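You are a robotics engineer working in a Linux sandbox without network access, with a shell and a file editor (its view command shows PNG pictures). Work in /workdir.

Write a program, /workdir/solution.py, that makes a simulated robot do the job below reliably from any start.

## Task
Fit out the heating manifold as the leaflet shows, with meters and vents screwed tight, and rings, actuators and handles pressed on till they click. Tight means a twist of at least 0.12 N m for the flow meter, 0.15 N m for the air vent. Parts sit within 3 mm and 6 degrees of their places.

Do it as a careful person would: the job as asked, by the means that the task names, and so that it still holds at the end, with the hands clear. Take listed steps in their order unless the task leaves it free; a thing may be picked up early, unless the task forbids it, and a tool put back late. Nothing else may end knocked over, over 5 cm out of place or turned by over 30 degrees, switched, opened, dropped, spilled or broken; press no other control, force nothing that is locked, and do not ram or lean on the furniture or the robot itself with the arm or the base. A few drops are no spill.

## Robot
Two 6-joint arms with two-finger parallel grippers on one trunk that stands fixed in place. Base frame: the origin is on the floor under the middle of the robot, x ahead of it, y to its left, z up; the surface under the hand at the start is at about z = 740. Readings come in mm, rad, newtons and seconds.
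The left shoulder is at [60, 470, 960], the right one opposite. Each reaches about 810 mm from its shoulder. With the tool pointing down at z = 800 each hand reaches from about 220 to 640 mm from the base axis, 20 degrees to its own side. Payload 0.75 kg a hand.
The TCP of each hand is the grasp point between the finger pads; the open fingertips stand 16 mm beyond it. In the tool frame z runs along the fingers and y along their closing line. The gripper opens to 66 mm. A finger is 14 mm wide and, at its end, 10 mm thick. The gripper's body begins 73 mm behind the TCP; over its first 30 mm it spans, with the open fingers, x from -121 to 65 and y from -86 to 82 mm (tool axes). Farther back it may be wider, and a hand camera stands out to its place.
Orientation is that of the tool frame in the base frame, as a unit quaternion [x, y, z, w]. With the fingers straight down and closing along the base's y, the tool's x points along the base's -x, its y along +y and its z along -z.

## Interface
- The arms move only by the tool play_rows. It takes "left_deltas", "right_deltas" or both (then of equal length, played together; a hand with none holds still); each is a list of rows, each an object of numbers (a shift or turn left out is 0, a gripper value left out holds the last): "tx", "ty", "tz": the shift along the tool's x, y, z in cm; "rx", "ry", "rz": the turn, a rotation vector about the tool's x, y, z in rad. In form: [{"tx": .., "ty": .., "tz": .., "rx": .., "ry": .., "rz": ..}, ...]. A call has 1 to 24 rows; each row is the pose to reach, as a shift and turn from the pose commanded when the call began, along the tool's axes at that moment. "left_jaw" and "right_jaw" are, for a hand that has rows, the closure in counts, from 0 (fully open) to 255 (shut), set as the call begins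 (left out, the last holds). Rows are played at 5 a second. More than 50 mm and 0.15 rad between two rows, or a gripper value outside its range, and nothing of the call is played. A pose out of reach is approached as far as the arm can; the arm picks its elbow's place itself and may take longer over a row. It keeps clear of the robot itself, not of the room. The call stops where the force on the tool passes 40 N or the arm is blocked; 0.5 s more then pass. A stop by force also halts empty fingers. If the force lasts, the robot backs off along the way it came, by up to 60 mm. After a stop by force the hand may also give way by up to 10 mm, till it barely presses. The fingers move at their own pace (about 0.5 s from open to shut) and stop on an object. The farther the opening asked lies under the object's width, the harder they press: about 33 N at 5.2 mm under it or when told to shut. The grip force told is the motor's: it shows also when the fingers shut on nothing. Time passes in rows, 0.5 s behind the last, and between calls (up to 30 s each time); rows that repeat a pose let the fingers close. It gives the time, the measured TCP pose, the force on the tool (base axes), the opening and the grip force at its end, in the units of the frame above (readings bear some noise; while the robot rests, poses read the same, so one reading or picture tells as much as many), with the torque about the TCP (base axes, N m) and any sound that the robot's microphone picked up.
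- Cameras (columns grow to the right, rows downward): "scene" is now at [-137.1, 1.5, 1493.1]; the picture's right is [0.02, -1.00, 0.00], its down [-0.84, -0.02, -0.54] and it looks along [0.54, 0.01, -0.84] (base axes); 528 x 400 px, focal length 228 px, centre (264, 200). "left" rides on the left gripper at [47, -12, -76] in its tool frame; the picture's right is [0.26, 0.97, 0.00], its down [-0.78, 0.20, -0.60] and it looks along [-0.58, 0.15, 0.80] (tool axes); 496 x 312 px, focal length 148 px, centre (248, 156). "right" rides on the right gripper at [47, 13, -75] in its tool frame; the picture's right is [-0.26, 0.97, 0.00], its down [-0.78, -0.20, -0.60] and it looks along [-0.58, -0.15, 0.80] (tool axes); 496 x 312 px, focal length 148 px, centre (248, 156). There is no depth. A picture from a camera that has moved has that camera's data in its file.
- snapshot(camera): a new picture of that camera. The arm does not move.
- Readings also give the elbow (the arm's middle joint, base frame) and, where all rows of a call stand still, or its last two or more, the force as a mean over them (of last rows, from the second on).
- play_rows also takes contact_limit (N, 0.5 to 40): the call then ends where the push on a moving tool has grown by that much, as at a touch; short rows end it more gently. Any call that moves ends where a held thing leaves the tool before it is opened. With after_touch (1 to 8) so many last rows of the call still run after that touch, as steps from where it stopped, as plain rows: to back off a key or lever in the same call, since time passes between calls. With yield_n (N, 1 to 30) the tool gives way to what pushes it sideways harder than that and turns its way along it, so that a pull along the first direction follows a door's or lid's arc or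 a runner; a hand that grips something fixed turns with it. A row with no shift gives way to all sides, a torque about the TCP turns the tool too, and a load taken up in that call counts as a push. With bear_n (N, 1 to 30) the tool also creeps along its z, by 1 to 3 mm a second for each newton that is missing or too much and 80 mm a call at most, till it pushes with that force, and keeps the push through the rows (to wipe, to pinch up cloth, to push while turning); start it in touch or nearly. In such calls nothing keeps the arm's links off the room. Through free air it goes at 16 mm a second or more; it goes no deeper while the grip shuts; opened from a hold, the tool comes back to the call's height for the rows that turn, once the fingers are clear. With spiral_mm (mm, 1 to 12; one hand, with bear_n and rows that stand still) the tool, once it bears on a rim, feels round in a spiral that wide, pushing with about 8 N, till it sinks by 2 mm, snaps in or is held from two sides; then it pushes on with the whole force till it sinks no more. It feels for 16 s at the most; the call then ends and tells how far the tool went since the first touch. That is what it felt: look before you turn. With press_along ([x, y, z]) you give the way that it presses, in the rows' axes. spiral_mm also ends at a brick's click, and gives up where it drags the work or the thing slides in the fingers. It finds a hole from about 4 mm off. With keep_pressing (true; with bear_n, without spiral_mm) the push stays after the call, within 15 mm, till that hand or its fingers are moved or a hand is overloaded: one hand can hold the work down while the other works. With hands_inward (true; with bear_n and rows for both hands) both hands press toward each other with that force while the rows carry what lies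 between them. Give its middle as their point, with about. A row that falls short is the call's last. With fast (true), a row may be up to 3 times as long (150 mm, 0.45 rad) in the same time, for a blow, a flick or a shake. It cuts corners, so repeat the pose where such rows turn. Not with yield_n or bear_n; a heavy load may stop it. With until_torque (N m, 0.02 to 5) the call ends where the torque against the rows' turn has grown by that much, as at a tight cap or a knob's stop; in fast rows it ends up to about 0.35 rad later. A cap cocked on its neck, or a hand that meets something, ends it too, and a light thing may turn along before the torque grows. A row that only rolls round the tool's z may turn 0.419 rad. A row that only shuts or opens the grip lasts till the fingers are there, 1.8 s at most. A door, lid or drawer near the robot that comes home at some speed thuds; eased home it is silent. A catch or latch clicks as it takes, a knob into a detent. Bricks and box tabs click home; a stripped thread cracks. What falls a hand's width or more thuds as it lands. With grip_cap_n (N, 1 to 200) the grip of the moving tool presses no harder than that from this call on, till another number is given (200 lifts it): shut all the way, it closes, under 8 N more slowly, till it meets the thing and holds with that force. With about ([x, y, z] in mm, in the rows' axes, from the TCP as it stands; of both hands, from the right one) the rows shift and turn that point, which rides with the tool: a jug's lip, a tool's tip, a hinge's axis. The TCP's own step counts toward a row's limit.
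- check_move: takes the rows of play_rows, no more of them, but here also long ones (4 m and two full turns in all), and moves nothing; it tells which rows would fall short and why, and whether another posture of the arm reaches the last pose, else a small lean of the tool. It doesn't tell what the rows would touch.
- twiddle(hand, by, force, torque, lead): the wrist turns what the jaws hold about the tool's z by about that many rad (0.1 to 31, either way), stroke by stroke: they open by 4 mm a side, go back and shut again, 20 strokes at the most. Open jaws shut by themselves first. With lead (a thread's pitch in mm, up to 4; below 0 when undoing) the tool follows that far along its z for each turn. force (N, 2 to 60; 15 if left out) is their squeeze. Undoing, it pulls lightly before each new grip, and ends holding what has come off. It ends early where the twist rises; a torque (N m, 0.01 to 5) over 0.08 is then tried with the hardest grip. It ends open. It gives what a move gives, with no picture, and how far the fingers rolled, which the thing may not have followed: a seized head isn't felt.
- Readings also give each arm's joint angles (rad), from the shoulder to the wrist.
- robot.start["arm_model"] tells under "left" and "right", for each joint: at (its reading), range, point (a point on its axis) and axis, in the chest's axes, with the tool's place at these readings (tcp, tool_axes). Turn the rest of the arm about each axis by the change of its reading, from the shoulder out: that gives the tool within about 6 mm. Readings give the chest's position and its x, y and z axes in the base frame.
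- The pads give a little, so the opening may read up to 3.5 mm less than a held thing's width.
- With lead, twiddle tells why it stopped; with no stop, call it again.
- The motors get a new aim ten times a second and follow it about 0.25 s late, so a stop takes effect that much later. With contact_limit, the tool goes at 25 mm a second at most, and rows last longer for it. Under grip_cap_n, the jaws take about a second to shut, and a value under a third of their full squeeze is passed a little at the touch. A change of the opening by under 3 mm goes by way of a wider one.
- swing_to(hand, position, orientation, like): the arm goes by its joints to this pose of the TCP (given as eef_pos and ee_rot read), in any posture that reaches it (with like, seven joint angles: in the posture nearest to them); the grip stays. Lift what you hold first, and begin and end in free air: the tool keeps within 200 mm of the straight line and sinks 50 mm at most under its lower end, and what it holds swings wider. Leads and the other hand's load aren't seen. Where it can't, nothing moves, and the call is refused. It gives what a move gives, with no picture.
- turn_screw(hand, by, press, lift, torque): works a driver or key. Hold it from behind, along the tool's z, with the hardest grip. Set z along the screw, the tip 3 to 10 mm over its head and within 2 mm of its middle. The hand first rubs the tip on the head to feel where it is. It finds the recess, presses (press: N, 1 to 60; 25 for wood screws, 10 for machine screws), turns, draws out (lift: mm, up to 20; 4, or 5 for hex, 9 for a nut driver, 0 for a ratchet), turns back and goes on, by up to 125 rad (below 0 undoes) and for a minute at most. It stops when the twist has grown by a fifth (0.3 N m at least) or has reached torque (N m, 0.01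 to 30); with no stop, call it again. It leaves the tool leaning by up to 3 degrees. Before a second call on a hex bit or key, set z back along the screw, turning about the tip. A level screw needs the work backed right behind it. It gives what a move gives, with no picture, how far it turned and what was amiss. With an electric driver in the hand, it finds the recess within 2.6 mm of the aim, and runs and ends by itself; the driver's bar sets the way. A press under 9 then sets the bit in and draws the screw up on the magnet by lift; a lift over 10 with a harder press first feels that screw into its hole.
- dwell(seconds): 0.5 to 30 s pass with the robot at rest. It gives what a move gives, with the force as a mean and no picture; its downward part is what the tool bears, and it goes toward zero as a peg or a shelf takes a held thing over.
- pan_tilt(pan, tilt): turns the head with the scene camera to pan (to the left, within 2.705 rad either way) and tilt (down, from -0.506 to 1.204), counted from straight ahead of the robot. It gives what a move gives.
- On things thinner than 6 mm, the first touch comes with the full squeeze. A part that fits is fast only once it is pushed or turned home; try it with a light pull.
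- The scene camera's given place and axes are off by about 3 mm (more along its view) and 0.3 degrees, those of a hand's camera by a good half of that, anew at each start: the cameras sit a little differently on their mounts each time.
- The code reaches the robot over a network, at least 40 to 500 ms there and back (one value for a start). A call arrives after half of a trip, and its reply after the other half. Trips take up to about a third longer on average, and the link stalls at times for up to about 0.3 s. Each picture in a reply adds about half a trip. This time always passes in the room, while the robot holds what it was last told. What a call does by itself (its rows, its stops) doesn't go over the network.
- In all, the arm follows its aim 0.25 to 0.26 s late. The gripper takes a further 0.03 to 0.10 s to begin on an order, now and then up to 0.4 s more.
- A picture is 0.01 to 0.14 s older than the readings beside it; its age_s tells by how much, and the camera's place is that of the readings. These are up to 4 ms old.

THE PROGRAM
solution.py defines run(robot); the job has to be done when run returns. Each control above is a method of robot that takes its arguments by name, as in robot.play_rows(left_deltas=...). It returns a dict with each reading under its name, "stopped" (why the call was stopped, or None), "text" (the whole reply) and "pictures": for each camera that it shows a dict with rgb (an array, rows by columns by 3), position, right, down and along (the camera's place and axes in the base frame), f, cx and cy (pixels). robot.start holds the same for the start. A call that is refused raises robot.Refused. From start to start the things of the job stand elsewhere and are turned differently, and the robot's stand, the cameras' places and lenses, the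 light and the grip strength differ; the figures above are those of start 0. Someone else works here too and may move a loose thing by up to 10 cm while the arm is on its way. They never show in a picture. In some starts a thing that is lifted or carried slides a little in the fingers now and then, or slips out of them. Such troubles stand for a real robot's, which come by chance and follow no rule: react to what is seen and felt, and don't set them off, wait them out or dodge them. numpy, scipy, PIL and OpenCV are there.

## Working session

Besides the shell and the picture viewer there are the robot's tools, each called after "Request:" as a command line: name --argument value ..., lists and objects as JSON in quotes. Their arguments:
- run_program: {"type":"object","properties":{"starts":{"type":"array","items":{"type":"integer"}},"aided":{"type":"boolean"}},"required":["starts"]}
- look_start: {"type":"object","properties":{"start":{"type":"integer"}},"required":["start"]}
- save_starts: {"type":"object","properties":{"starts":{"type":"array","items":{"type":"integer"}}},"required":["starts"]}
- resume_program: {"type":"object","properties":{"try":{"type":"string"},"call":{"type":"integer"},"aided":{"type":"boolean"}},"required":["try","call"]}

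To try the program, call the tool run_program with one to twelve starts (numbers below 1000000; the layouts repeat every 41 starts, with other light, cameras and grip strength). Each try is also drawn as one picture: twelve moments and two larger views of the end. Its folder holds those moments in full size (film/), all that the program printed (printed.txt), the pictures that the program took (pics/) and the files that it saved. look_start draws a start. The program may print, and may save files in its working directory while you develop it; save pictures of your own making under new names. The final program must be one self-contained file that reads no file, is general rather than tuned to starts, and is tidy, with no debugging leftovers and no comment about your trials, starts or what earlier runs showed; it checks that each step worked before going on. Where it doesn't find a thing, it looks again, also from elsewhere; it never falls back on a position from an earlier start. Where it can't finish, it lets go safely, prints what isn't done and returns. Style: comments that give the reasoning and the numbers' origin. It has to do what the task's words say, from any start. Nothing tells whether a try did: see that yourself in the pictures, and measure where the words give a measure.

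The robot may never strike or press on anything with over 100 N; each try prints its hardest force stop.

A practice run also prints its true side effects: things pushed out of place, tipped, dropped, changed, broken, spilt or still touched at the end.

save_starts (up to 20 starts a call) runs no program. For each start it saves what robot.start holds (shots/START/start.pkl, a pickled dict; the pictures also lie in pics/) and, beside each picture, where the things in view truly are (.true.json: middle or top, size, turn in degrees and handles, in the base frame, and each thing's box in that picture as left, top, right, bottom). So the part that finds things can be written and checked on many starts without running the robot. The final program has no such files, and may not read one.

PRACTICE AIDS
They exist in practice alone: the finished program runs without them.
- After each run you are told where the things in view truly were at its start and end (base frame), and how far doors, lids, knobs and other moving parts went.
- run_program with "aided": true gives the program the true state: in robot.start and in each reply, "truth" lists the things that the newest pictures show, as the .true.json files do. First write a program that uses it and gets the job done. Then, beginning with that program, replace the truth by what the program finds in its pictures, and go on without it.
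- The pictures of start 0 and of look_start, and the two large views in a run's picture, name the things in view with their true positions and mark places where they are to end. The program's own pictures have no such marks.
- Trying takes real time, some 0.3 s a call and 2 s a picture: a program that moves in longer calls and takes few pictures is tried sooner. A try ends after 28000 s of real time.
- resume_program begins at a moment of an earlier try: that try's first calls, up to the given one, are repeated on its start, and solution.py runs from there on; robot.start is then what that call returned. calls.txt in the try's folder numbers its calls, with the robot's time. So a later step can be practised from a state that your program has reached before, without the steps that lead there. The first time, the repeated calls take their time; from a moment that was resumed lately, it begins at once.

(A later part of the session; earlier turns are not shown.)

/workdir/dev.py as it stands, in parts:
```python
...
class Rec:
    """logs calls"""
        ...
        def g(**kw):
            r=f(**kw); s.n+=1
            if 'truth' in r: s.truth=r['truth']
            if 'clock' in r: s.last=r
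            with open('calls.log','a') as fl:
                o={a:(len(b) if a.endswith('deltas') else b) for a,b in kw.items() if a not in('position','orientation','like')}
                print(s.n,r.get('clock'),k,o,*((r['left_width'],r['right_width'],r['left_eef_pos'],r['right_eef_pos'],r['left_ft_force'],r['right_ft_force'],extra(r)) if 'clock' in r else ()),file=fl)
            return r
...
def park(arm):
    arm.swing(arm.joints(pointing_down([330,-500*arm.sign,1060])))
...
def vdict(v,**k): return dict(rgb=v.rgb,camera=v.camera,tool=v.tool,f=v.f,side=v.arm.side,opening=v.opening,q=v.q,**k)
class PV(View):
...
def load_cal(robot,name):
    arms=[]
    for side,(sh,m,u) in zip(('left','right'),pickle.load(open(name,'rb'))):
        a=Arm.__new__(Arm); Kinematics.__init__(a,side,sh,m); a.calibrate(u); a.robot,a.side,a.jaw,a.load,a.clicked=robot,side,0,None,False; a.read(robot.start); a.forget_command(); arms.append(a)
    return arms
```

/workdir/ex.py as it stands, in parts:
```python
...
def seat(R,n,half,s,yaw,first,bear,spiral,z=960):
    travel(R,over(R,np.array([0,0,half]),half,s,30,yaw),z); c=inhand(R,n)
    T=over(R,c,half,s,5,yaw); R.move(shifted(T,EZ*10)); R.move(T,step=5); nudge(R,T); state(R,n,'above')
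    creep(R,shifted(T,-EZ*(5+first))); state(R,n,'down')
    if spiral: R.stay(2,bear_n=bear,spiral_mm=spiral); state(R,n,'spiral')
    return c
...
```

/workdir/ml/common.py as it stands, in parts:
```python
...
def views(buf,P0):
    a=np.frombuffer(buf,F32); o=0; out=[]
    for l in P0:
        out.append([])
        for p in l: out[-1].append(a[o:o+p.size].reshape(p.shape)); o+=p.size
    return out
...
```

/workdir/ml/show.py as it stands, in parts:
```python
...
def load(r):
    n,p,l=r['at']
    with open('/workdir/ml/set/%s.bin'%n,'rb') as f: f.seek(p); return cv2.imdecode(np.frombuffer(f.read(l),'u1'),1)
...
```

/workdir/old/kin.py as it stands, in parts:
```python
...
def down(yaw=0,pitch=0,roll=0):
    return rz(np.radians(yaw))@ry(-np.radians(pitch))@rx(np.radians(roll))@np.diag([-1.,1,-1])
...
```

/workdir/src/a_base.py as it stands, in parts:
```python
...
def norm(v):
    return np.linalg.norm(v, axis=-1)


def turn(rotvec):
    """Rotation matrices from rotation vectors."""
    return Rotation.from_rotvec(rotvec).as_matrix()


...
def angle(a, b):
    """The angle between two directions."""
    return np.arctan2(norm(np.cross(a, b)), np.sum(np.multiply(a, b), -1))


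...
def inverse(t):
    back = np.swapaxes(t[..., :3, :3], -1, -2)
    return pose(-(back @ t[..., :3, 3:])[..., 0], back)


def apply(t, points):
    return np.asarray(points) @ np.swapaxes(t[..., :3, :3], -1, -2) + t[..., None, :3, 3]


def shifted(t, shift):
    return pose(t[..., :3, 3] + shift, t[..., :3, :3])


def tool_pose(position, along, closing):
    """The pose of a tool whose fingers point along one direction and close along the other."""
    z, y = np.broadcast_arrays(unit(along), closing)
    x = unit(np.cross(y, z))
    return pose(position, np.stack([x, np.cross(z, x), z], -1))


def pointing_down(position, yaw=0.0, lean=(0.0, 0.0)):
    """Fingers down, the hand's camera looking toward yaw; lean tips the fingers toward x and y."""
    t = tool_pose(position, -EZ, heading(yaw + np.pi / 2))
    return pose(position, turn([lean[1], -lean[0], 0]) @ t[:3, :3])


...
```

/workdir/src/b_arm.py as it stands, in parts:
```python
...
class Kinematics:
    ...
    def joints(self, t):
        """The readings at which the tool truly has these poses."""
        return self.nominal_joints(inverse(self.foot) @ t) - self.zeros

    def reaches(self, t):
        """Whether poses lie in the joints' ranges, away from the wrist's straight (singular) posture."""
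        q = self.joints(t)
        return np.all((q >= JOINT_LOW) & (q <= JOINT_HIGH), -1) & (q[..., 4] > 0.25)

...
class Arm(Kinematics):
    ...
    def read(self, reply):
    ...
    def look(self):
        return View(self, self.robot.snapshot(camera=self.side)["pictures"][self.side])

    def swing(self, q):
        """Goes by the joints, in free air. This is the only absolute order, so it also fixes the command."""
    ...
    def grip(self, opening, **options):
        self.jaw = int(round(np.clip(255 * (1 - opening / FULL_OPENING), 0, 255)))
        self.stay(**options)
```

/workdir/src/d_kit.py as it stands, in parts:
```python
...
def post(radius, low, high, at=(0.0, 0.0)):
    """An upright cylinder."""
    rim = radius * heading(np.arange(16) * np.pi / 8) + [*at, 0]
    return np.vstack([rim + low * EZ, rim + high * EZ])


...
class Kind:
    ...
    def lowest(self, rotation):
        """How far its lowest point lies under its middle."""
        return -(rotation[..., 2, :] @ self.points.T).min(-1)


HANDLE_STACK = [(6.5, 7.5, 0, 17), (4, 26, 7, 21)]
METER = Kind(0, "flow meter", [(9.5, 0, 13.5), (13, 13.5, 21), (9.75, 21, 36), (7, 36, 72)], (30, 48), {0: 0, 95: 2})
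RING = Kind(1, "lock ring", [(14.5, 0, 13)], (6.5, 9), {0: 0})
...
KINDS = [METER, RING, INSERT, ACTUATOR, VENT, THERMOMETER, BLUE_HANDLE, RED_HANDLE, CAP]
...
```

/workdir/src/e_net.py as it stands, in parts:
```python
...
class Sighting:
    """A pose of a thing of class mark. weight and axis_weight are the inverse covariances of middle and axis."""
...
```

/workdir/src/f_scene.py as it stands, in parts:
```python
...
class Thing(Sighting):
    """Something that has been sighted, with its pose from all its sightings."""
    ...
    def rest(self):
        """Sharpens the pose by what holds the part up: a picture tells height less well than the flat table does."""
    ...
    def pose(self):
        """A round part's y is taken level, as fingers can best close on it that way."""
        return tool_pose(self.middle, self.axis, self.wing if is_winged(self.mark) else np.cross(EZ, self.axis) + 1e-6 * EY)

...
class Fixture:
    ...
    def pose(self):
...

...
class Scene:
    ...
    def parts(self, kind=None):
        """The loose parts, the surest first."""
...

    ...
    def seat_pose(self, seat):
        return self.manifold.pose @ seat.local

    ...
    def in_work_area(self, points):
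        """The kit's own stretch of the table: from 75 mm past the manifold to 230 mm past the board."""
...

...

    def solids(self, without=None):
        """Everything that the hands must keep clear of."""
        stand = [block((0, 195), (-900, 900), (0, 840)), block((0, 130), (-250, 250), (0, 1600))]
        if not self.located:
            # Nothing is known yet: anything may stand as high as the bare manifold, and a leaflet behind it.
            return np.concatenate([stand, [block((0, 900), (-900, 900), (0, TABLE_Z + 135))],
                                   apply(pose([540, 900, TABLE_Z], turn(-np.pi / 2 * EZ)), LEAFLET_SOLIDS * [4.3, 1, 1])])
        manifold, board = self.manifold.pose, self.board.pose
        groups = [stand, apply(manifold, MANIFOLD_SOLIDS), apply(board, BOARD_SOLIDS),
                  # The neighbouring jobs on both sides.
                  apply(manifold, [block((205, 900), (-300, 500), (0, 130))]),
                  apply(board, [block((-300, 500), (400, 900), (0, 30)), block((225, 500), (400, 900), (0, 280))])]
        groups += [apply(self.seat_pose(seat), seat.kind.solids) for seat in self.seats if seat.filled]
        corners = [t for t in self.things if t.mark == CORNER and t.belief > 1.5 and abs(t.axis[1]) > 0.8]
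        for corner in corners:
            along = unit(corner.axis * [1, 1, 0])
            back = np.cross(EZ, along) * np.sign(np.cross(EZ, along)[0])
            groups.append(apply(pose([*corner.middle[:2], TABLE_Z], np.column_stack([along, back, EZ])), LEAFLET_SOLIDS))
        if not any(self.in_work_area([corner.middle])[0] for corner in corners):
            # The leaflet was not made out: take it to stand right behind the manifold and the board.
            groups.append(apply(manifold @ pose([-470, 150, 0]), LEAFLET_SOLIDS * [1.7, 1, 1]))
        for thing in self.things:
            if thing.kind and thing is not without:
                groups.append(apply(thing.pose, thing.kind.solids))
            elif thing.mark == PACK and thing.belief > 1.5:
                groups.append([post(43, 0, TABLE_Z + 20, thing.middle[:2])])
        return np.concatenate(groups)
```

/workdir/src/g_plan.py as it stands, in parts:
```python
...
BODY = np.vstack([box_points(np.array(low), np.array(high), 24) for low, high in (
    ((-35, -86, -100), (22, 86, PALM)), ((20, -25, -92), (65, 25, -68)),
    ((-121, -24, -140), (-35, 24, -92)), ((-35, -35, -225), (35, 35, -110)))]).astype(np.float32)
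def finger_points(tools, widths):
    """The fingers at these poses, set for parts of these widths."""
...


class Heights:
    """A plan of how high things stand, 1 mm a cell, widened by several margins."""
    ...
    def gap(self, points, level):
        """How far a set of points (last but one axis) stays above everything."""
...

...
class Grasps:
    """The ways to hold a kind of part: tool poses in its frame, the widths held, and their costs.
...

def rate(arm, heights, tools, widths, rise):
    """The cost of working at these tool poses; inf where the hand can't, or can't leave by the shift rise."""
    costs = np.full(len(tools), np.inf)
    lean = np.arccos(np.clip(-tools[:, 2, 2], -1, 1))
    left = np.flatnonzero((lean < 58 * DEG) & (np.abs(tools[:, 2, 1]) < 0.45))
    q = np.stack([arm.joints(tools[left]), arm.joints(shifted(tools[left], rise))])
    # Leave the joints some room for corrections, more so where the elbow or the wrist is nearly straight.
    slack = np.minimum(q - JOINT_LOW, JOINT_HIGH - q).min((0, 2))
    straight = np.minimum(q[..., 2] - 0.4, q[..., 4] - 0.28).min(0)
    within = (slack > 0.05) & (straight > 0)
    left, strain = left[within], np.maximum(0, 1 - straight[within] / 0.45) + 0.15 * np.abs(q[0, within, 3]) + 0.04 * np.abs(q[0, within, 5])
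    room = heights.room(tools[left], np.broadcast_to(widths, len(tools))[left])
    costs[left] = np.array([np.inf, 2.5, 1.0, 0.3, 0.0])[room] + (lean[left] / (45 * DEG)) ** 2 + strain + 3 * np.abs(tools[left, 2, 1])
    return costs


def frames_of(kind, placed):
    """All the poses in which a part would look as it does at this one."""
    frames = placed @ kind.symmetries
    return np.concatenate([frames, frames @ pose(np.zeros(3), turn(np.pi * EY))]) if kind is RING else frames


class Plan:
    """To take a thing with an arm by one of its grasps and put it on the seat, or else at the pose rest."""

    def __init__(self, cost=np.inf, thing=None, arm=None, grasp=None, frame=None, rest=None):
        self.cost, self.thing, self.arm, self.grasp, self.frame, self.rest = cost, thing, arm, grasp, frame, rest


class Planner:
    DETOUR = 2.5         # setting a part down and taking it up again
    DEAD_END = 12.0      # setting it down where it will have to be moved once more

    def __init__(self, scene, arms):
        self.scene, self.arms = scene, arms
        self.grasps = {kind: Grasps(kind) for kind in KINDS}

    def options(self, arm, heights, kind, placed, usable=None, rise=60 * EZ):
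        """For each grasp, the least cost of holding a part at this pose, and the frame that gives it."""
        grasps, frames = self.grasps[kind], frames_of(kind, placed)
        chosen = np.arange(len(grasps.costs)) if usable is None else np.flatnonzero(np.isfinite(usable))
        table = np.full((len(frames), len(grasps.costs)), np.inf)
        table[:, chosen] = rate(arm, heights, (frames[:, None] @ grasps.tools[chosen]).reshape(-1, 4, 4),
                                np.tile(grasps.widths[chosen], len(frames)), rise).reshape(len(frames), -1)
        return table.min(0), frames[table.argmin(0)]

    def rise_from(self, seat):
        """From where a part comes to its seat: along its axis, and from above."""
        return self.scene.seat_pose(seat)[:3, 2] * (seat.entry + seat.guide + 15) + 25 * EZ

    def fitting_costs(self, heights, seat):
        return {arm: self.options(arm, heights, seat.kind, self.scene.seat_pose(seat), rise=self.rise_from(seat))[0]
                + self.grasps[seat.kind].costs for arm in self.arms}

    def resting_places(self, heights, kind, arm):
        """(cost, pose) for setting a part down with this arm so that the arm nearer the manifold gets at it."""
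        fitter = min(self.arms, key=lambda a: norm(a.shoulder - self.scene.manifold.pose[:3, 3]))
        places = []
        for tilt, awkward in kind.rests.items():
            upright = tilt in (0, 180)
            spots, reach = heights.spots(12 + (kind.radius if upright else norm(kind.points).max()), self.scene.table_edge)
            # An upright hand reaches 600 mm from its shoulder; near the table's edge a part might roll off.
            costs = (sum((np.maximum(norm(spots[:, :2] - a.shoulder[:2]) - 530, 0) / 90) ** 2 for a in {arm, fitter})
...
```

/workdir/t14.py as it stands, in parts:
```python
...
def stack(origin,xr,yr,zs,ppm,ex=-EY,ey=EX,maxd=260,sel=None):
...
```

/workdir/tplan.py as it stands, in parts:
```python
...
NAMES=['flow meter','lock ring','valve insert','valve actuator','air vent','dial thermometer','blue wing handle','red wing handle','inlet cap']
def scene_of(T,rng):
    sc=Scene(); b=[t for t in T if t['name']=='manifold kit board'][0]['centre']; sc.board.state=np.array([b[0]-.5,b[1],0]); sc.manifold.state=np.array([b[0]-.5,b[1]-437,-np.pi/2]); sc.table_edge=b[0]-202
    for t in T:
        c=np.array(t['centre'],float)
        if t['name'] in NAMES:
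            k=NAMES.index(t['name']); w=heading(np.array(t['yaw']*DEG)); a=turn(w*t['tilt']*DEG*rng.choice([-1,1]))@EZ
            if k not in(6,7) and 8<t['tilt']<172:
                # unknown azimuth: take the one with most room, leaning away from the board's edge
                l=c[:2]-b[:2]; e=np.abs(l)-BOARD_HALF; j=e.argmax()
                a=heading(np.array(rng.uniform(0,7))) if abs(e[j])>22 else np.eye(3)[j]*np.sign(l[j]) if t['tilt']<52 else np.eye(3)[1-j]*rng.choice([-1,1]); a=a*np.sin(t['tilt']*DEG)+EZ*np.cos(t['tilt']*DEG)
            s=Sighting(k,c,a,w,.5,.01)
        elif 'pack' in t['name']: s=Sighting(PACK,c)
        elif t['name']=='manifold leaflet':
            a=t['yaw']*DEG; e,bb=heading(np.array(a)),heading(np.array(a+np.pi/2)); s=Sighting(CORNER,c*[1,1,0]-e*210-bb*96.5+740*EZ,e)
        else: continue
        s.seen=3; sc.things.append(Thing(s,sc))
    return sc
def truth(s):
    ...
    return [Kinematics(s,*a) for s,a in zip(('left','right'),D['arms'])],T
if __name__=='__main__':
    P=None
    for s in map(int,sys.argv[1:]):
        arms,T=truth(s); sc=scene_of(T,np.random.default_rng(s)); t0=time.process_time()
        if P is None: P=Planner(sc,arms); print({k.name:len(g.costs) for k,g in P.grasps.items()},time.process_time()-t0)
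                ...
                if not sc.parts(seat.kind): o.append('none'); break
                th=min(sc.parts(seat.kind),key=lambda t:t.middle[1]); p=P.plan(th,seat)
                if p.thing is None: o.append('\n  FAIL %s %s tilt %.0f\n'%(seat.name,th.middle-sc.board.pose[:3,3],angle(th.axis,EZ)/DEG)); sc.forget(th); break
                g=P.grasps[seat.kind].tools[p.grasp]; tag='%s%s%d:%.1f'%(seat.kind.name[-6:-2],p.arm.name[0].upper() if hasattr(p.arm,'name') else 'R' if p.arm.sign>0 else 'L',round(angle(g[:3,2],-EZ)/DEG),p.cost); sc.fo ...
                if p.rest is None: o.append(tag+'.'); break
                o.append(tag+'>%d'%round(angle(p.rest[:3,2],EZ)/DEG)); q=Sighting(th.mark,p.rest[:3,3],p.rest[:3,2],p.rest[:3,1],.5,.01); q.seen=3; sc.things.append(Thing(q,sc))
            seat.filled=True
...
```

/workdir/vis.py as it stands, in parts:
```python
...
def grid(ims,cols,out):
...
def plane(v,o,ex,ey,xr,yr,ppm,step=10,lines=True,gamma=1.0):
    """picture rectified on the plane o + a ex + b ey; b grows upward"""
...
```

View /workdir/v/odd.png

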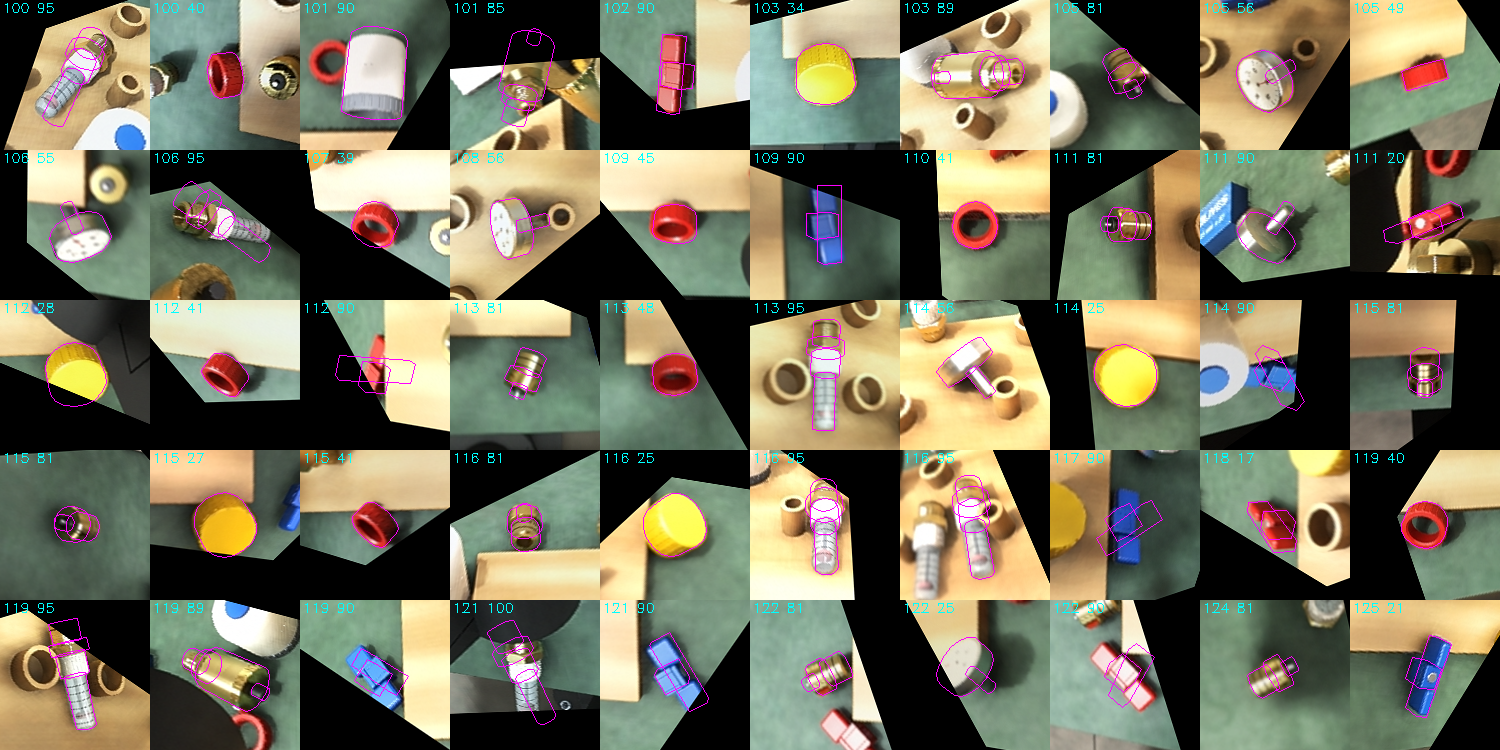

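```bash
cd /workdir; python - <<'E'
import re
p='src/g_plan.py'; s=open(p).read()
i=s.index('class Plan:')
s=s[:i]+'''class Plan:
    """To take a thing with an arm by a grasp and put it on the seat, or else at the pose rest."""

    def __init__(self, cost, thing, arm, grasp, frame, rest=None):
        self.cost, self.thing, self.arm, self.grasp, self.frame, self.rest = cost, thing, arm, grasp, frame, rest


class Planner:
    DETOUR = 2.5         # setting a part down and taking it up again

    def __init__(self, scene, arms):
        self.scene, self.arms = scene, arms
        self.grasps = {kind: Grasps(kind) for kind in KINDS}

    def options(self, heights, kind, placed, rise=60 * EZ):
        """For each arm and grasp, the least cost of holding a part at this pose, and the frame that gives it."""
        grasps, frames = self.grasps[kind], frames_of(kind, placed)
        tools, widths = (frames[:, None] @ grasps.tools).reshape(-1, 4, 4), np.tile(grasps.widths, len(frames))
        table = rate(self.arms, heights, tools, widths, rise).reshape(len(self.arms), len(frames), -1)
        return table.min(1), frames[table.argmin(1)]

    def rise_from(self, seat):
        """From where a part comes to its seat: along its axis, and from above."""
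        return self.scene.seat_pose(seat)[:3, 2] * (seat.entry + seat.guide + 15) + 25 * EZ

    def resting_places(self, heights, kind, tilts, avoid=None):
        """(cost, pose) for setting a part down: where both arms get at it, and where either does with ease."""
        places = []
        for tilt in tilts:
            upright = tilt in (0, 180)
            spots, reach = heights.spots(12 + (kind.radius if upright else norm(kind.points).max()), self.scene.table_edge)
            # Near the table's edge a part might roll off, and near the manifold it would be in the way.
            costs = np.maximum(60 - reach, 0) / 40 + np.maximum(self.scene.table_edge + 90 - spots[:, 0], 0) / 50
            costs[~self.scene.in_work_area(spots) | (apply(inverse(self.scene.manifold.pose), spots)[:, 0] > -235)] = np.inf
            if avoid is not None:
                costs[norm(spots[:, :2] - avoid[:2]) < 70] = np.inf
            # An upright hand works best from 330 to 530 mm from its shoulder.
            stretch = [(np.maximum(np.abs(norm(spots[:, :2] - arm.shoulder[:2]) - 430) - 100, 0) / 90) ** 2 for arm in self.arms]
            for strain in [sum(stretch)] * (6 if upright else 2) + stretch * (2 if upright else 1):
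                if not np.isfinite(costs).any():
                    break
                best = np.argmin(costs + strain)
                for azimuth in np.arange(0, 180 if upright else 360, 30) if kind.winged or not upright else (0,):
                    rotation = turn(azimuth * DEG * EZ) @ turn(tilt * DEG * EY)
                    places.append((costs[best] + kind.rests[tilt], pose(spots[best] + kind.lowest(rotation) * EZ, rotation)))
                costs[norm(spots - spots[best]) < 35] = np.inf
        return places

    def plan(self, thing, seat, aside=False):
        """The first step of the best way to get a thing onto a seat, or None; with aside, it has to be set down."""
        kind, holding = thing.kind, self.grasps[thing.kind].costs
        heights = Heights(self.scene.solids(without=thing))
        taking, frames = self.options(heights, kind, thing.pose)
        if np.isinf(taking).all():
            return None
        fitting = holding + self.options(Heights(self.scene.solids(without=thing, bare=seat)), kind,
                                         self.scene.seat_pose(seat), self.rise_from(seat))[0]
        total, rests = taking + (np.inf if aside else fitting), np.full(taking.shape, None)
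        places, tables = [], []
        # Resting places are dear to rate, so each batch is only tried if the plan is still poor.
        for batch, good in (([0], self.DETOUR), ([tilt for tilt in kind.rests if tilt], 2 * self.DETOUR + 2)):
            if total.min() < fitting.min() + good + 0.5:
                break
            more = self.resting_places(heights, kind, batch, thing.middle if aside else None)
            places, tables = places + more, tables + [self.options(heights, kind, rest)[0] for _, rest in more]
            if not places:
                continue
            onward, table = fitting, np.array(tables)
            for _ in range(3):      # the cost from having it in hand, with up to three more stops
                from_place = (table + onward).min((1, 2)) + [cost for cost, _ in places] + self.DETOUR
                by_place = table + holding + from_place[:, None, None]
                onward = np.minimum(fitting, by_place.min(0))
            better = taking + by_place.min(0) < total
            total, rests = np.where(better, taking + by_place.min(0), total), np.where(better, by_place.argmin(0), rests)
        best = np.unravel_index(total.argmin(), total.shape)
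        if np.isinf(total[best]):
            return None
        return Plan(total[best], thing, self.arms[best[0]], best[1], frames[best], None if rests[best] is None else places[rests[best]][1])
'''
a=s.index('def rate('); b=s.index('def frames_of')
s=s[:a]+'''def rate(arms, heights, tools, widths, rise):
    """Each arm's cost of working at these tool poses; inf where the hand can't, or can't leave by the shift rise."""
    costs = np.full((len(arms), len(tools)), np.inf)
    lean, skew = np.arccos(np.clip(-tools[:, 2, 2], -1, 1)), np.abs(tools[:, 2, 1])
    left = np.flatnonzero((lean < 58 * DEG) & (skew < 0.45))
    for arm, row in zip(arms, costs):
        q = np.stack([arm.joints(tools[left]), arm.joints(shifted(tools[left], rise))])
        # Leave the joints some room for corrections, more so where the elbow or the wrist is nearly straight.
        slack = np.minimum(q - JOINT_LOW, JOINT_HIGH - q).min((0, 2))
        straight = np.minimum(q[..., 2] - 0.4, q[..., 4] - 0.28).min(0)
        strain = np.maximum(0, 1 - straight / 0.45) + 0.15 * np.abs(q[0, :, 3]) + 0.04 * np.abs(q[0, :, 5])
        row[left] = np.where((slack > 0.05) & (straight > 0), strain, np.inf)
    left = np.flatnonzero(np.isfinite(costs).any(0))
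    room = heights.room(tools[left], np.broadcast_to(widths, len(tools))[left])
    costs[:, left] += np.array([np.inf, 2.5, 1.0, 0.3, 0.0])[room] + (lean[left] / (45 * DEG)) ** 2 + 3 * skew[left]
    return costs


'''+s[b:]
open(p,'w').write(s)
p='src/f_scene.py'; s=open(p).read()
s=s.replace('''    def solids(self, without=None):
        """Everything that the hands must keep clear of."""''','''    def solids(self, without=None, bare=None):
        """Everything that the hands must keep clear of, less one thing and what the part on the seat bare will cover."""''')
s=s.replace('''                groups.append([post(43, 0, TABLE_Z + 20, thing.middle[:2])])
        return np.concatenate(groups)''','''                groups.append([post(43, 0, TABLE_Z + 20, thing.middle[:2])])
        solids = np.concatenate(groups)
        if bare is None:
            return solids
        cover = np.abs(apply(bare.local, bare.kind.points) - bare.middle).max(0)[:2] + 1
        return solids[np.any(np.abs(apply(inverse(manifold), solids) - bare.middle)[..., :2] > cover, (1, 2))]''')
open(p,'w').write(s)
p='src/d_kit.py'; s=open(p).read()
s=s.replace("(7, 36, 72)], (30, 48),","(7, 36, 72)], (30, 46, 54, 62),")
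open(p,'w').write(s)
p='tplan.py'; s=open(p).read()
s=s.replace("def scene_of(T,rng):","FIX=pickle.load(open('/workdir/data/fixes.pkl','rb'))\ndef scene_of(T,rng,fx={}):")
s=s.replace("            s=Sighting(k,c,a,w,.5,.01)","""            if tuple(t['centre']) in fx:
                P=fx[tuple(t['centre'])][0]
                if k not in(6,7) or t['tilt']<80: a,w=P[:3,2],P[:3,1]
                elif a@P[:3,2]<0: a=-a
            s=Sighting(k,c,a,w,.5,.01)""")
s=s.replace("scene_of(T,np.random.default_rng(s))","scene_of(T,np.random.default_rng(s),FIX[s])")
s=s.replace("th=min(sc.parts(seat.kind),key=lambda t:t.middle[1]); p=P.plan(th,seat)","""ths=[last] if n else sorted(sc.parts(seat.kind),key=lambda t:t.middle[1])
                for th in ths:
                    p=P.plan(th,seat)
                    if p: break""").replace("if p.thing is None:","if p is None:").replace("sc.things.append(Thing(q,sc))","last=Thing(q,sc); sc.things.append(last)")
s=s.replace("if p.rest is None: o.append(tag+'.'); break","if p.rest is None: o.append(tag+'.' if p.cost>2.5 else '.'); break").replace("o.append(tag+'>%d'%round(angle(p.rest[:3,2],EZ)/DEG));","o.append(tag+'>%d'%round(angle(p.rest[:3,2],EZ)/DEG) if p.cost>6.5 or angle(p.rest[:3,2],EZ)>.1 else '>');")
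open(p,'w').write(s)
E
time python tplan.py 100 101 102 103 106 109 112 113
```

```text
{'flow meter': 254, 'lock ring': 296, 'valve insert': 296, 'actuator': 296, 'air vent': 296, 'thermometer': 360, 'blue handle': 888, 'red handle': 888, 'inlet cap': 296} 0.943666721
100 [401.5  95. ] 11s  metR40:2.9. > . 
  FAIL flow meter on the red bar at -50 [ 44.5  -96.    24.82] tilt 95
 . > . > . > . > . > . . > . > . > . > . . . > . > . et cL40:6.1. et cL32:3.9.
101 [401.5  95. ] 7s . > . . > . > . > . . > . > . . > . > . . 
  FAIL air vent on the blue bar at 100 [ 169.5  -142.     15.42] tilt 87
 . . . 
  FAIL red handle on the red bar at -153 [-43.5 118.   24.1] tilt 0
 et cL40:6.1. et cL32:4.0.
102 [451.5  45. ] 9s .  metR40:2.5. > . > . > . > . > . > . > . . . . . . > . > . > . 
  FAIL red handle on the red bar at -153 [-85.5  194.     6.75] tilt 90
 et cR16:8.7>0 et cR48:5.5. et cR40:3.9.
103 [501.5 145. ] 11s . . > . > . > . > . > . > . > . > . > . > . r veL48:8.3>0 . > . . . 
  FAIL blue handle on the blue bar at -153 [ 118.5  -192.     10.25] tilt 0
 > . 
  FAIL inlet cap on the red bar at -187 [-142.5   142.     18.96] tilt 34
 et cL32:3.5.
106 [451.5 145. ] 9s > . > . 
  FAIL flow meter on the red bar at -50 [  61.5  -242.     10.82] tilt 95
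 > . > . 
  FAIL lock ring on the red bar at -50 [-154.5   -56.      6.25] tilt 0
 inseR8:7.2>0 . > . > . . > . > . . > . . ometL48:3.9. . > . et cL40:4.6. et cL32:3.9.
109 [451.5  -5. ] 10s .  metL48:9.5>0 . > . . k riR24:3.6. > . > . > . > . . > . > . . . . > . 
  FAIL blue handle on the blue bar at -153 [  14.5  -201.      6.75] tilt 90
 . et cR40:4.7. et cR32:3.3.
112 [451.5 145. ] 8s .  metR40:2.6. > . k riL16:6.9>0 . k riR24:3.1. > . inseL40:7.5>0 . > . > . . > . > . . > . . ometL48:3.6. handR0:2.8. 
  FAIL red handle on the red bar at -153 [-90.5  190.     6.75] tilt 90
 et cL8:7.4>0 et cL40:4.6. et cL56:2.9.
113 [451.5  95. ] 9s  metR40:2.5. > . 
  FAIL flow meter on the red bar at -50 [-23.5  109.    24.33] tilt 95
 > . k riL24:7.5>0 . > . inseL72:12.9>81 inseL40:7.4>0 . . > . > . > . > . . . . . handR0:2.8. > . et cL32:8.7>90 et cR72:2.9. et cL32:3.6.
real	1m34.921s
user	1m10.296s
sys	0m3.824s
```

```bash
cd /workdir; cat >> tplan.py <<'E'
E
python - <<'E'
p='/workdir/tplan.py'; s=open(p).read()
s=s.replace("if __name__=='__main__':",'''IMS=[]
def why(P,sc,th,tag):
    H=Heights(sc.solids(without=th)); g=P.grasps[th.kind]; F=frames_of(th.kind,th.pose); T=(F[:,None]@g.tools).reshape(-1,4,4); W=np.tile(g.widths,len(F))
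    m=(-T[:,2,2]>np.cos(58*DEG))&(np.abs(T[:,2,1])<.45); r=np.any([a.reaches(T) for a in P.arms],0)&m; b=H.gap(apply(T,BODY),3)>6; f=H.gap(finger_points(T,W),0)>1.2
    c=(th.middle[:2]-H.CORNER).astype(int); im=np.clip((H.plans[0][c[0]-75:c[0]+75,c[1]-75:c[1]+75]/10-740)*3+40,0,255).astype('u1'); im=cv2.cvtColor(cv2.resize(im,(300,300),interpolation=0),cv2.COLOR_GRAY2RGB)
    for sol in apply(th.pose,th.kind.solids): cv2.polylines(im,[cv2.convexHull(np.round((sol[:,:2]-th.middle[:2]+75)[:,::-1]*2).astype('i'))],True,(255,0,255),1)
    im=im[::-1,::-1].copy(); cv2.putText(im,tag,(2,12),0,.45,(0,255,255),1); IMS.append(im)
    return 'lean %d reach %d body %d fingers %d reach+body %d reach+fingers %d all %d take %.1f'%(m.sum(),r.sum(),(m&b).sum(),(m&f).sum(),(r&b).sum(),(r&f).sum(),(r&b&f).sum(),P.options(H,th.kind,th.pose)[0].min())
if __name__=='__main__':''')
s=s.replace("tilt %.0f\\n'%(seat.name,th.middle-sc.board.pose[:3,3],angle(th.axis,EZ)/DEG))","tilt %.0f %s\\n'%(seat.name,th.middle-sc.board.pose[:3,3],angle(th.axis,EZ)/DEG,why(P,sc,th,str(s))))")
s+="""    if IMS:
        from vis import grid; grid(IMS,5,'v/fail.png')
"""
open(p,'w').write(s)
E
python tplan.py 100 101 102 103 106 109 112 113 | grep FAIL
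```

```text
  FAIL flow meter on the red bar at -50 [ 44.5  -96.    24.82] tilt 95 lean 820 reach 685 body 518 fingers 0 reach+body 432 reach+fingers 0 all 0 take inf
  FAIL air vent on the blue bar at 100 [ 169.5  -142.     15.42] tilt 87 lean 1168 reach 94 body 48 fingers 0 reach+body 21 reach+fingers 0 all 0 take inf
  FAIL red handle on the red bar at -153 [-43.5 118.   24.1] tilt 0 lean 720 reach 564 body 546 fingers 0 reach+body 415 reach+fingers 0 all 0 take inf
  FAIL red handle on the red bar at -153 [-85.5  194.     6.75] tilt 90 lean 336 reach 336 body 226 fingers 6 reach+body 226 reach+fingers 6 all 6 take 0.3
  FAIL blue handle on the blue bar at -153 [ 118.5  -192.     10.25] tilt 0 lean 720 reach 38 body 0 fingers 34 reach+body 0 reach+fingers 0 all 0 take inf
  FAIL inlet cap on the red bar at -187 [-142.5   142.     18.96] tilt 34 lean 2512 reach 2094 body 1596 fingers 806 reach+body 1269 reach+fingers 682 all 467 take 0.0
  FAIL flow meter on the red bar at -50 [  61.5  -242.     10.82] tilt 95 lean 820 reach 637 body 0 fingers 0 reach+body 0 reach+fingers 0 all 0 take inf
  FAIL lock ring on the red bar at -50 [-154.5   -56.      6.25] tilt 0 lean 6048 reach 5428 body 1535 fingers 0 reach+body 1517 reach+fingers 0 all 0 take inf
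  FAIL blue handle on the blue bar at -153 [  14.5  -201.      6.75] tilt 90 lean 336 reach 312 body 50 fingers 4 reach+body 50 reach+fingers 4 all 0 take inf
  FAIL red handle on the red bar at -153 [-90.5  190.     6.75] tilt 90 lean 336 reach 336 body 237 fingers 0 reach+body 237 reach+fingers 0 all 0 take inf
  FAIL flow meter on the red bar at -50 [-23.5  109.    24.33] tilt 95 lean 820 reach 697 body 464 fingers 0 reach+body 383 reach+fingers 0 all 0 take inf
```

View /workdir/v/fail.png

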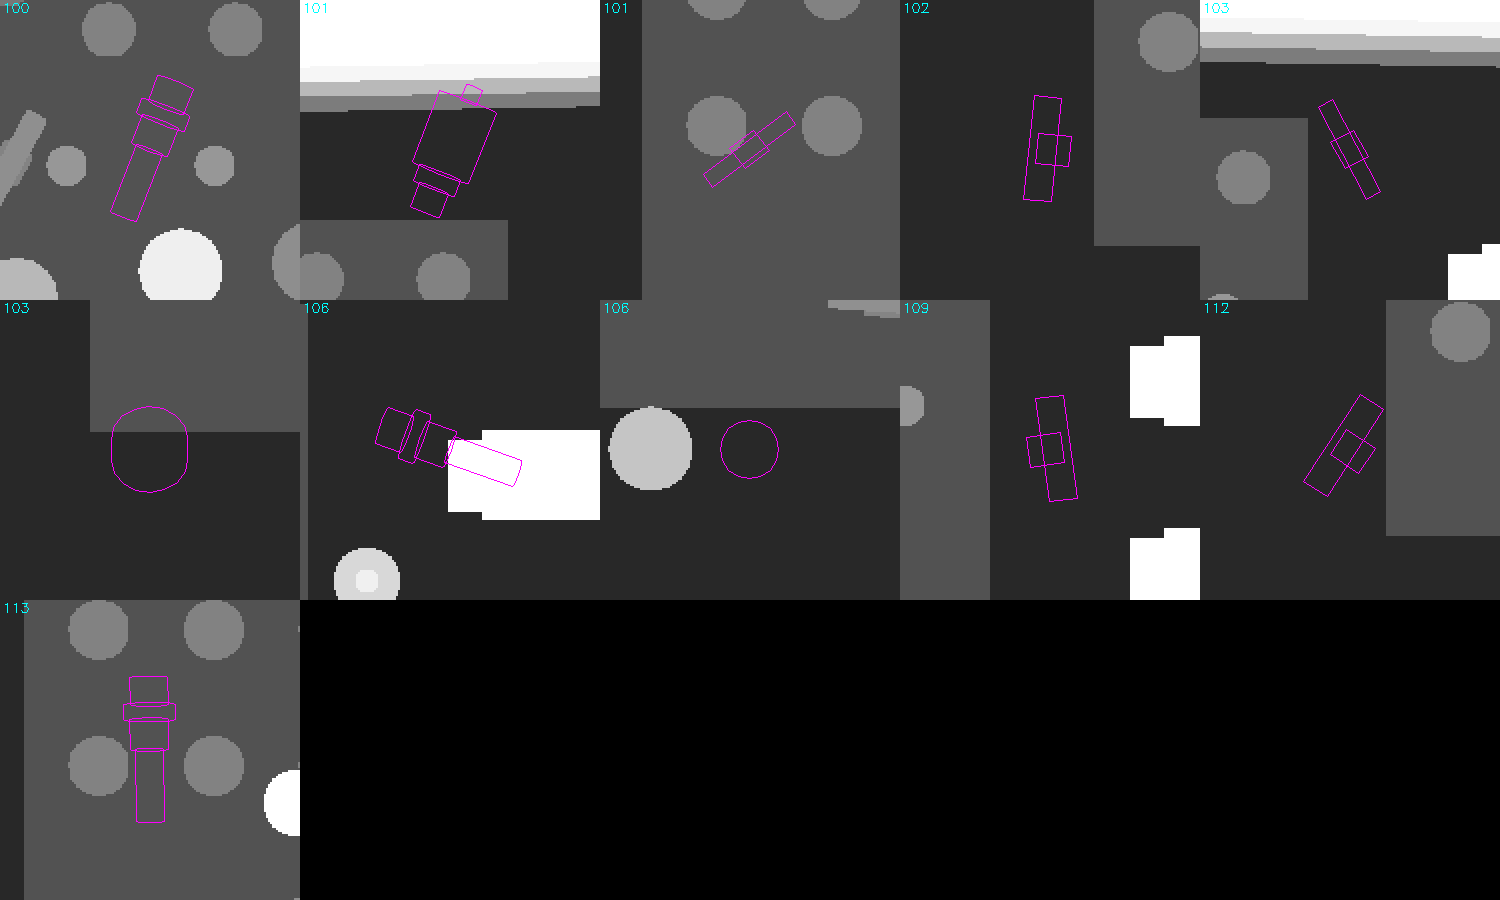

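```bash
cd /workdir; cat > t18.py <<'E'
from tplan import *
arms,T=truth(100); sc=scene_of(T,np.random.default_rng(0),FIX[100]); P=Planner(sc,arms)
th=[t for t in sc.parts(METER) if t.axis[2]<.5][0]; print(th.pose)
g=P.grasps[METER]; H=Heights(sc.solids(without=th)); T=th.pose@g.tools
for t,w,gt in zip(T,g.widths,g.tools):
    if -t[2,2]>.8: print(round(angle(gt[:3,2],-EZ)/DEG),w,gt[:3,3],t[:3,3],H.gap(finger_points(t[None],[w]),0))
E
python t18.py
```

```text
[[  0.08  -0.36  -0.93 446.  ]
 [ -0.03  -0.93   0.36  -1.  ]
 [ -1.     0.    -0.09 764.82]
 [  0.     0.     0.     1.  ]]
112 19.5 [ 0.  0. 10.] [436.72   2.62 763.95] [-15.08]
72 14.0 [-10.46   0.    13.4 ] [432.71   4.18 774.08] [-22.49]
64 14.0 [-9.89  0.   14.82] [431.44   4.67 773.38] [-32.88]
104 14.0 [-7.76  0.   16.06] [430.46   5.05 771.15] [-13.41]
104 14.0 [-10.67   0.    15.34] [430.89   4.88 774.12] [-10.45]
96 14.0 [ 0.  0. 18.] [429.29   5.51 763.25] [-32.86]
96 14.0 [-3.98  0.   17.58] [429.36   5.48 767.25] [-28.86]
96 14.0 [-7.96  0.   17.16] [429.42   5.46 771.25] [-24.86]
96 14.0 [-10.94   0.    16.85] [429.47   5.44 774.25] [-21.86]
88 14.0 [ 0.  0. 18.] [429.29   5.51 763.25] [-35.22]
88 14.0 [-4.    0.   18.14] [428.84   5.69 767.22] [-31.25]
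88 14.0 [-8.    0.   18.28] [428.38   5.86 771.19] [-27.28]
88 14.0 [-10.99   0.    18.38] [428.04   6.   774.17] [-24.3]
80 14.0 [ 0.  0. 18.] [429.29   5.51 763.25] [-37.72]
80 14.0 [-3.94  0.   18.69] [428.33   5.88 767.12] [-33.86]
80 14.0 [-7.88  0.   19.39] [427.36   6.26 770.98] [-29.99]
80 14.0 [-10.83   0.    19.91] [426.64   6.54 773.88] [-27.1]
72 14.0 [ 0.  0. 18.] [429.29   5.51 763.25] [-40.33]
72 14.0 [-3.8   0.   19.24] [427.84   6.08 766.93] [-36.65]
72 14.0 [-7.61  0.   20.47] [426.38   6.64 770.62] [-32.97]
72 14.0 [-10.46   0.    21.4 ] [425.29   7.07 773.38] [-30.21]
64 14.0 [ 0.  0. 18.] [429.29   5.51 763.25] [-43.]
64 14.0 [-3.6   0.   19.75] [427.37   6.26 766.68] [-39.57]
64 14.0 [-7.19  0.   21.51] [425.45   7.   770.11] [-36.14]
64 14.0 [-9.89  0.   22.82] [424.01   7.56 772.68] [-33.57]
120 14.0 [-3.46  0.   24.  ] [423.44   7.79 766.18] [-24.24]
120 14.0 [-6.93  0.   22.  ] [425.02   7.17 769.81] [-11.09]
120 14.0 [-9.53  0.   20.5 ] [426.2    6.71 772.52] [1.07]
112 14.0 [ 0.  0. 26.] [421.87   8.4  762.56] [-37.99]
112 14.0 [-3.71  0.   24.5 ] [422.96   7.98 766.38] [-25.67]
112 14.0 [-7.42  0.   23.  ] [424.04   7.55 770.21] [-21.85]
112 14.0 [-10.2    0.    21.88] [424.86   7.23 773.07] [-18.98]
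104 14.0 [ 0.  0. 26.] [421.87   8.4  762.56] [-39.76]
104 14.0 [-3.88  0.   25.03] [422.45   8.17 766.51] [-35.81]
104 14.0 [-7.76  0.   24.06] [423.03   7.95 770.46] [-31.86]
104 14.0 [-10.67   0.    23.34] [423.47   7.78 773.42] [-20.54]
96 14.0 [ 0.  0. 26.] [421.87   8.4  762.56] [-41.61]
96 14.0 [-3.98  0.   25.58] [421.93   8.38 766.55] [-37.61]
96 14.0 [-7.96  0.   25.16] [422.     8.35 770.55] [-33.61]
96 14.0 [-10.94   0.    24.85] [422.04   8.33 773.55] [-30.61]
88 14.0 [ 0.  0. 26.] [421.87   8.4  762.56] [-43.5]
88 14.0 [-4.    0.   26.14] [421.41   8.58 766.53] [-39.53]
88 14.0 [-8.    0.   26.28] [420.96   8.76 770.5 ] [-35.56]
88 14.0 [-10.99   0.    26.38] [420.62   8.89 773.47] [-32.58]
80 14.0 [ 0.  0. 26.] [421.87   8.4  762.56] [-45.4]
80 14.0 [-3.94  0.   26.69] [420.9    8.78 766.42] [-41.54]
80 14.0 [-7.88  0.   27.39] [419.94   9.15 770.28] [-37.67]
80 14.0 [-10.83   0.    27.91] [419.21   9.43 773.18] [-34.78]
72 14.0 [ 0.  0. 26.] [421.87   8.4  762.56] [-47.27]
72 14.0 [-3.8   0.   27.24] [420.41   8.97 766.24] [-43.59]
72 14.0 [-7.61  0.   28.47] [418.95   9.54 769.92] [-39.91]
72 14.0 [-10.46   0.    29.4 ] [417.86   9.96 772.68] [-37.14]
64 14.0 [ 0.  0. 26.] [421.87   8.4  762.56] [-49.07]
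64 14.0 [-3.6   0.   27.75] [419.95   9.15 765.98] [-45.64]
64 14.0 [-7.19  0.   29.51] [418.03   9.9  769.41] [-42.22]
64 14.0 [-9.89  0.   30.82] [416.59  10.46 771.98] [-39.64]
```

```bash
cd /workdir; cat > solution.py <<'E'
import sys; sys.path.insert(0,'/workdir')
from dev import *
def run(robot):
    robot=Rec(robot); L,R=load_cal(robot,'/workdir/runs/007_start0/cal.pkl'); out=[]
    park(R)
    # left camera looks toward -y, level-ish, at the right hand
    C=tool_pose([400,190,1000],[0,-1,-.25],[-1,0,0])
    for sgn in (1,-1):
        T=tool_pose([400,150,930],[0,-.8,-.6],[sgn,0,0]); cam=T@L.mount
        print(L.reaches(T),cam[:3,2],cam[:3,3])
        if L.reaches(T) and cam[2,2]>-.6: break
    L.swing(L.joints(T))
    for yaw in (np.pi/2,0,-np.pi/2):
        R.swing(R.joints(pointing_down([400,-110,900],yaw)))
        for w in (66,40,18):
            R.grip(w); out.append(vdict(L.look(),other=R.tool,w=R.opening))
    pickle.dump(out,open('views.pkl','wb'))
E
```

```text
(no output)
```

Request:
run_program --starts '[0]'

```text
start 0: the program ran to its end; ended at 25 s after 23 calls; force stops 0; side effects: none; picture: runs/023_start0/film.png
truly, at the start (base frame, mm): valve insert middle [364.0, 105.0, 769.0], turned 51.0 degrees; valve insert middle [621.0, 183.0, 755.0], turned -154.0 degrees; valve insert middle [571.0, 57.0, 769.0], turned -51.0 degrees; dial thermometer middle [499.0, 139.0, 771.0], turned 95.0 degrees; inlet cap middle [296.0, 119.0, 750.0], turned 94.0 degrees; dial thermometer middle [309.0, -33.0, 757.0], turned 104.0 degrees; inlet cap middle [423.0, -175.0, 750.0], turned 18.0 degrees; flow meter middle [359.0, 55.0, 790.0], turned 101.0 degrees; lock ring middle [403.0, 259.0, 746.0], turned -105.0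 degrees; valve actuator middle [559.0, 140.0, 780.0], turned 136.0 degrees; flow meter middle [438.0, 90.0, 790.0], turned 116.0 degrees; lock ring middle [336.0, 255.0, 746.0], turned -111.0 degrees; valve actuator middle [501.0, 274.0, 766.0], turned 127.0 degrees; flow meter middle [537.0, -48.0, 790.0], turned -70.0 degrees; lock ring middle [541.0, -151.0, 746.0], turned 156.0 degrees; valve actuator middle [643.0, 130.0, 766.0], turned -13.0 degrees
truly, at the end (base frame, mm): valve insert middle [364.0, 105.0, 769.0], turned 51.0 degrees; valve insert middle [571.0, 57.0, 769.0], turned -51.0 degrees; dial thermometer middle [499.0, 139.0, 771.0], turned 95.0 degrees; inlet cap middle [296.0, 119.0, 750.0], turned 94.0 degrees; dial thermometer middle [309.0, -33.0, 757.0], turned 104.0 degrees; inlet cap middle [423.0, -175.0, 750.0], turned 18.0 degrees; flow meter middle [359.0, 55.0, 790.0], turned 101.0 degrees; lock ring middle [403.0, 259.0, 746.0], turned -105.0 degrees; valve actuator middle [559.0, 140.0, 780.0], turned 136.0 degrees; flow meter middle [438.0, 90.0, 790.0], turned 116.0 degrees; lock ring middle [336.0, 255.0, 746.0], turned -111.0 degrees; valve actuator middle [501.0, 274.0, 766.0], turned 127.0 degrees; flow meter middle [537.0, -48.0, 790.0], turned -70.0 degrees; lock ring middle [541.0, -151.0, 746.0], turned 156.0 degrees; valve actuator middle [643.0, 130.0, 766.0], turned -13.0 degrees; air vent middle [329.0, 197.0, 787.0], turned -59.0 degrees
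True [ 0.15 -0.99 -0.02] [387.46 238.02 937.48]
```

```bash
cd /workdir; cat > t19.py <<'E'
from vis import *
from g_plan import *
V=[PV(d) for d in pickle.load(open('runs/023_start0/views.pkl','rb'))]; ims=[]
for i,v in enumerate(V):
    T=v.other; ex=T[:3,0] if abs(T[0,0])>.7 else T[:3,1]; ex=ex*np.sign(-ex[0])
    ims.append(plane(v,T[:3,3],ex,-T[:3,2],(-130,130),(-20,170),2.0,10,gamma=.5)); print(v.w,ex@T[:3,:3])
grid(ims,3,'v/g.png')
E
python t19.py
```

```text
66.0 [0. 1. 0.]
40.3 [ 0.  1. -0.]
17.9 [-0.  1. -0.]
66.0 [ 1.  0. -0.]
39.8 [1. 0. 0.]
18.0 [1. 0. 0.]
66.1 [ 0. -1.  0.]
39.9 [-0. -1. -0.]
17.8 [ 0. -1. -0.]
```

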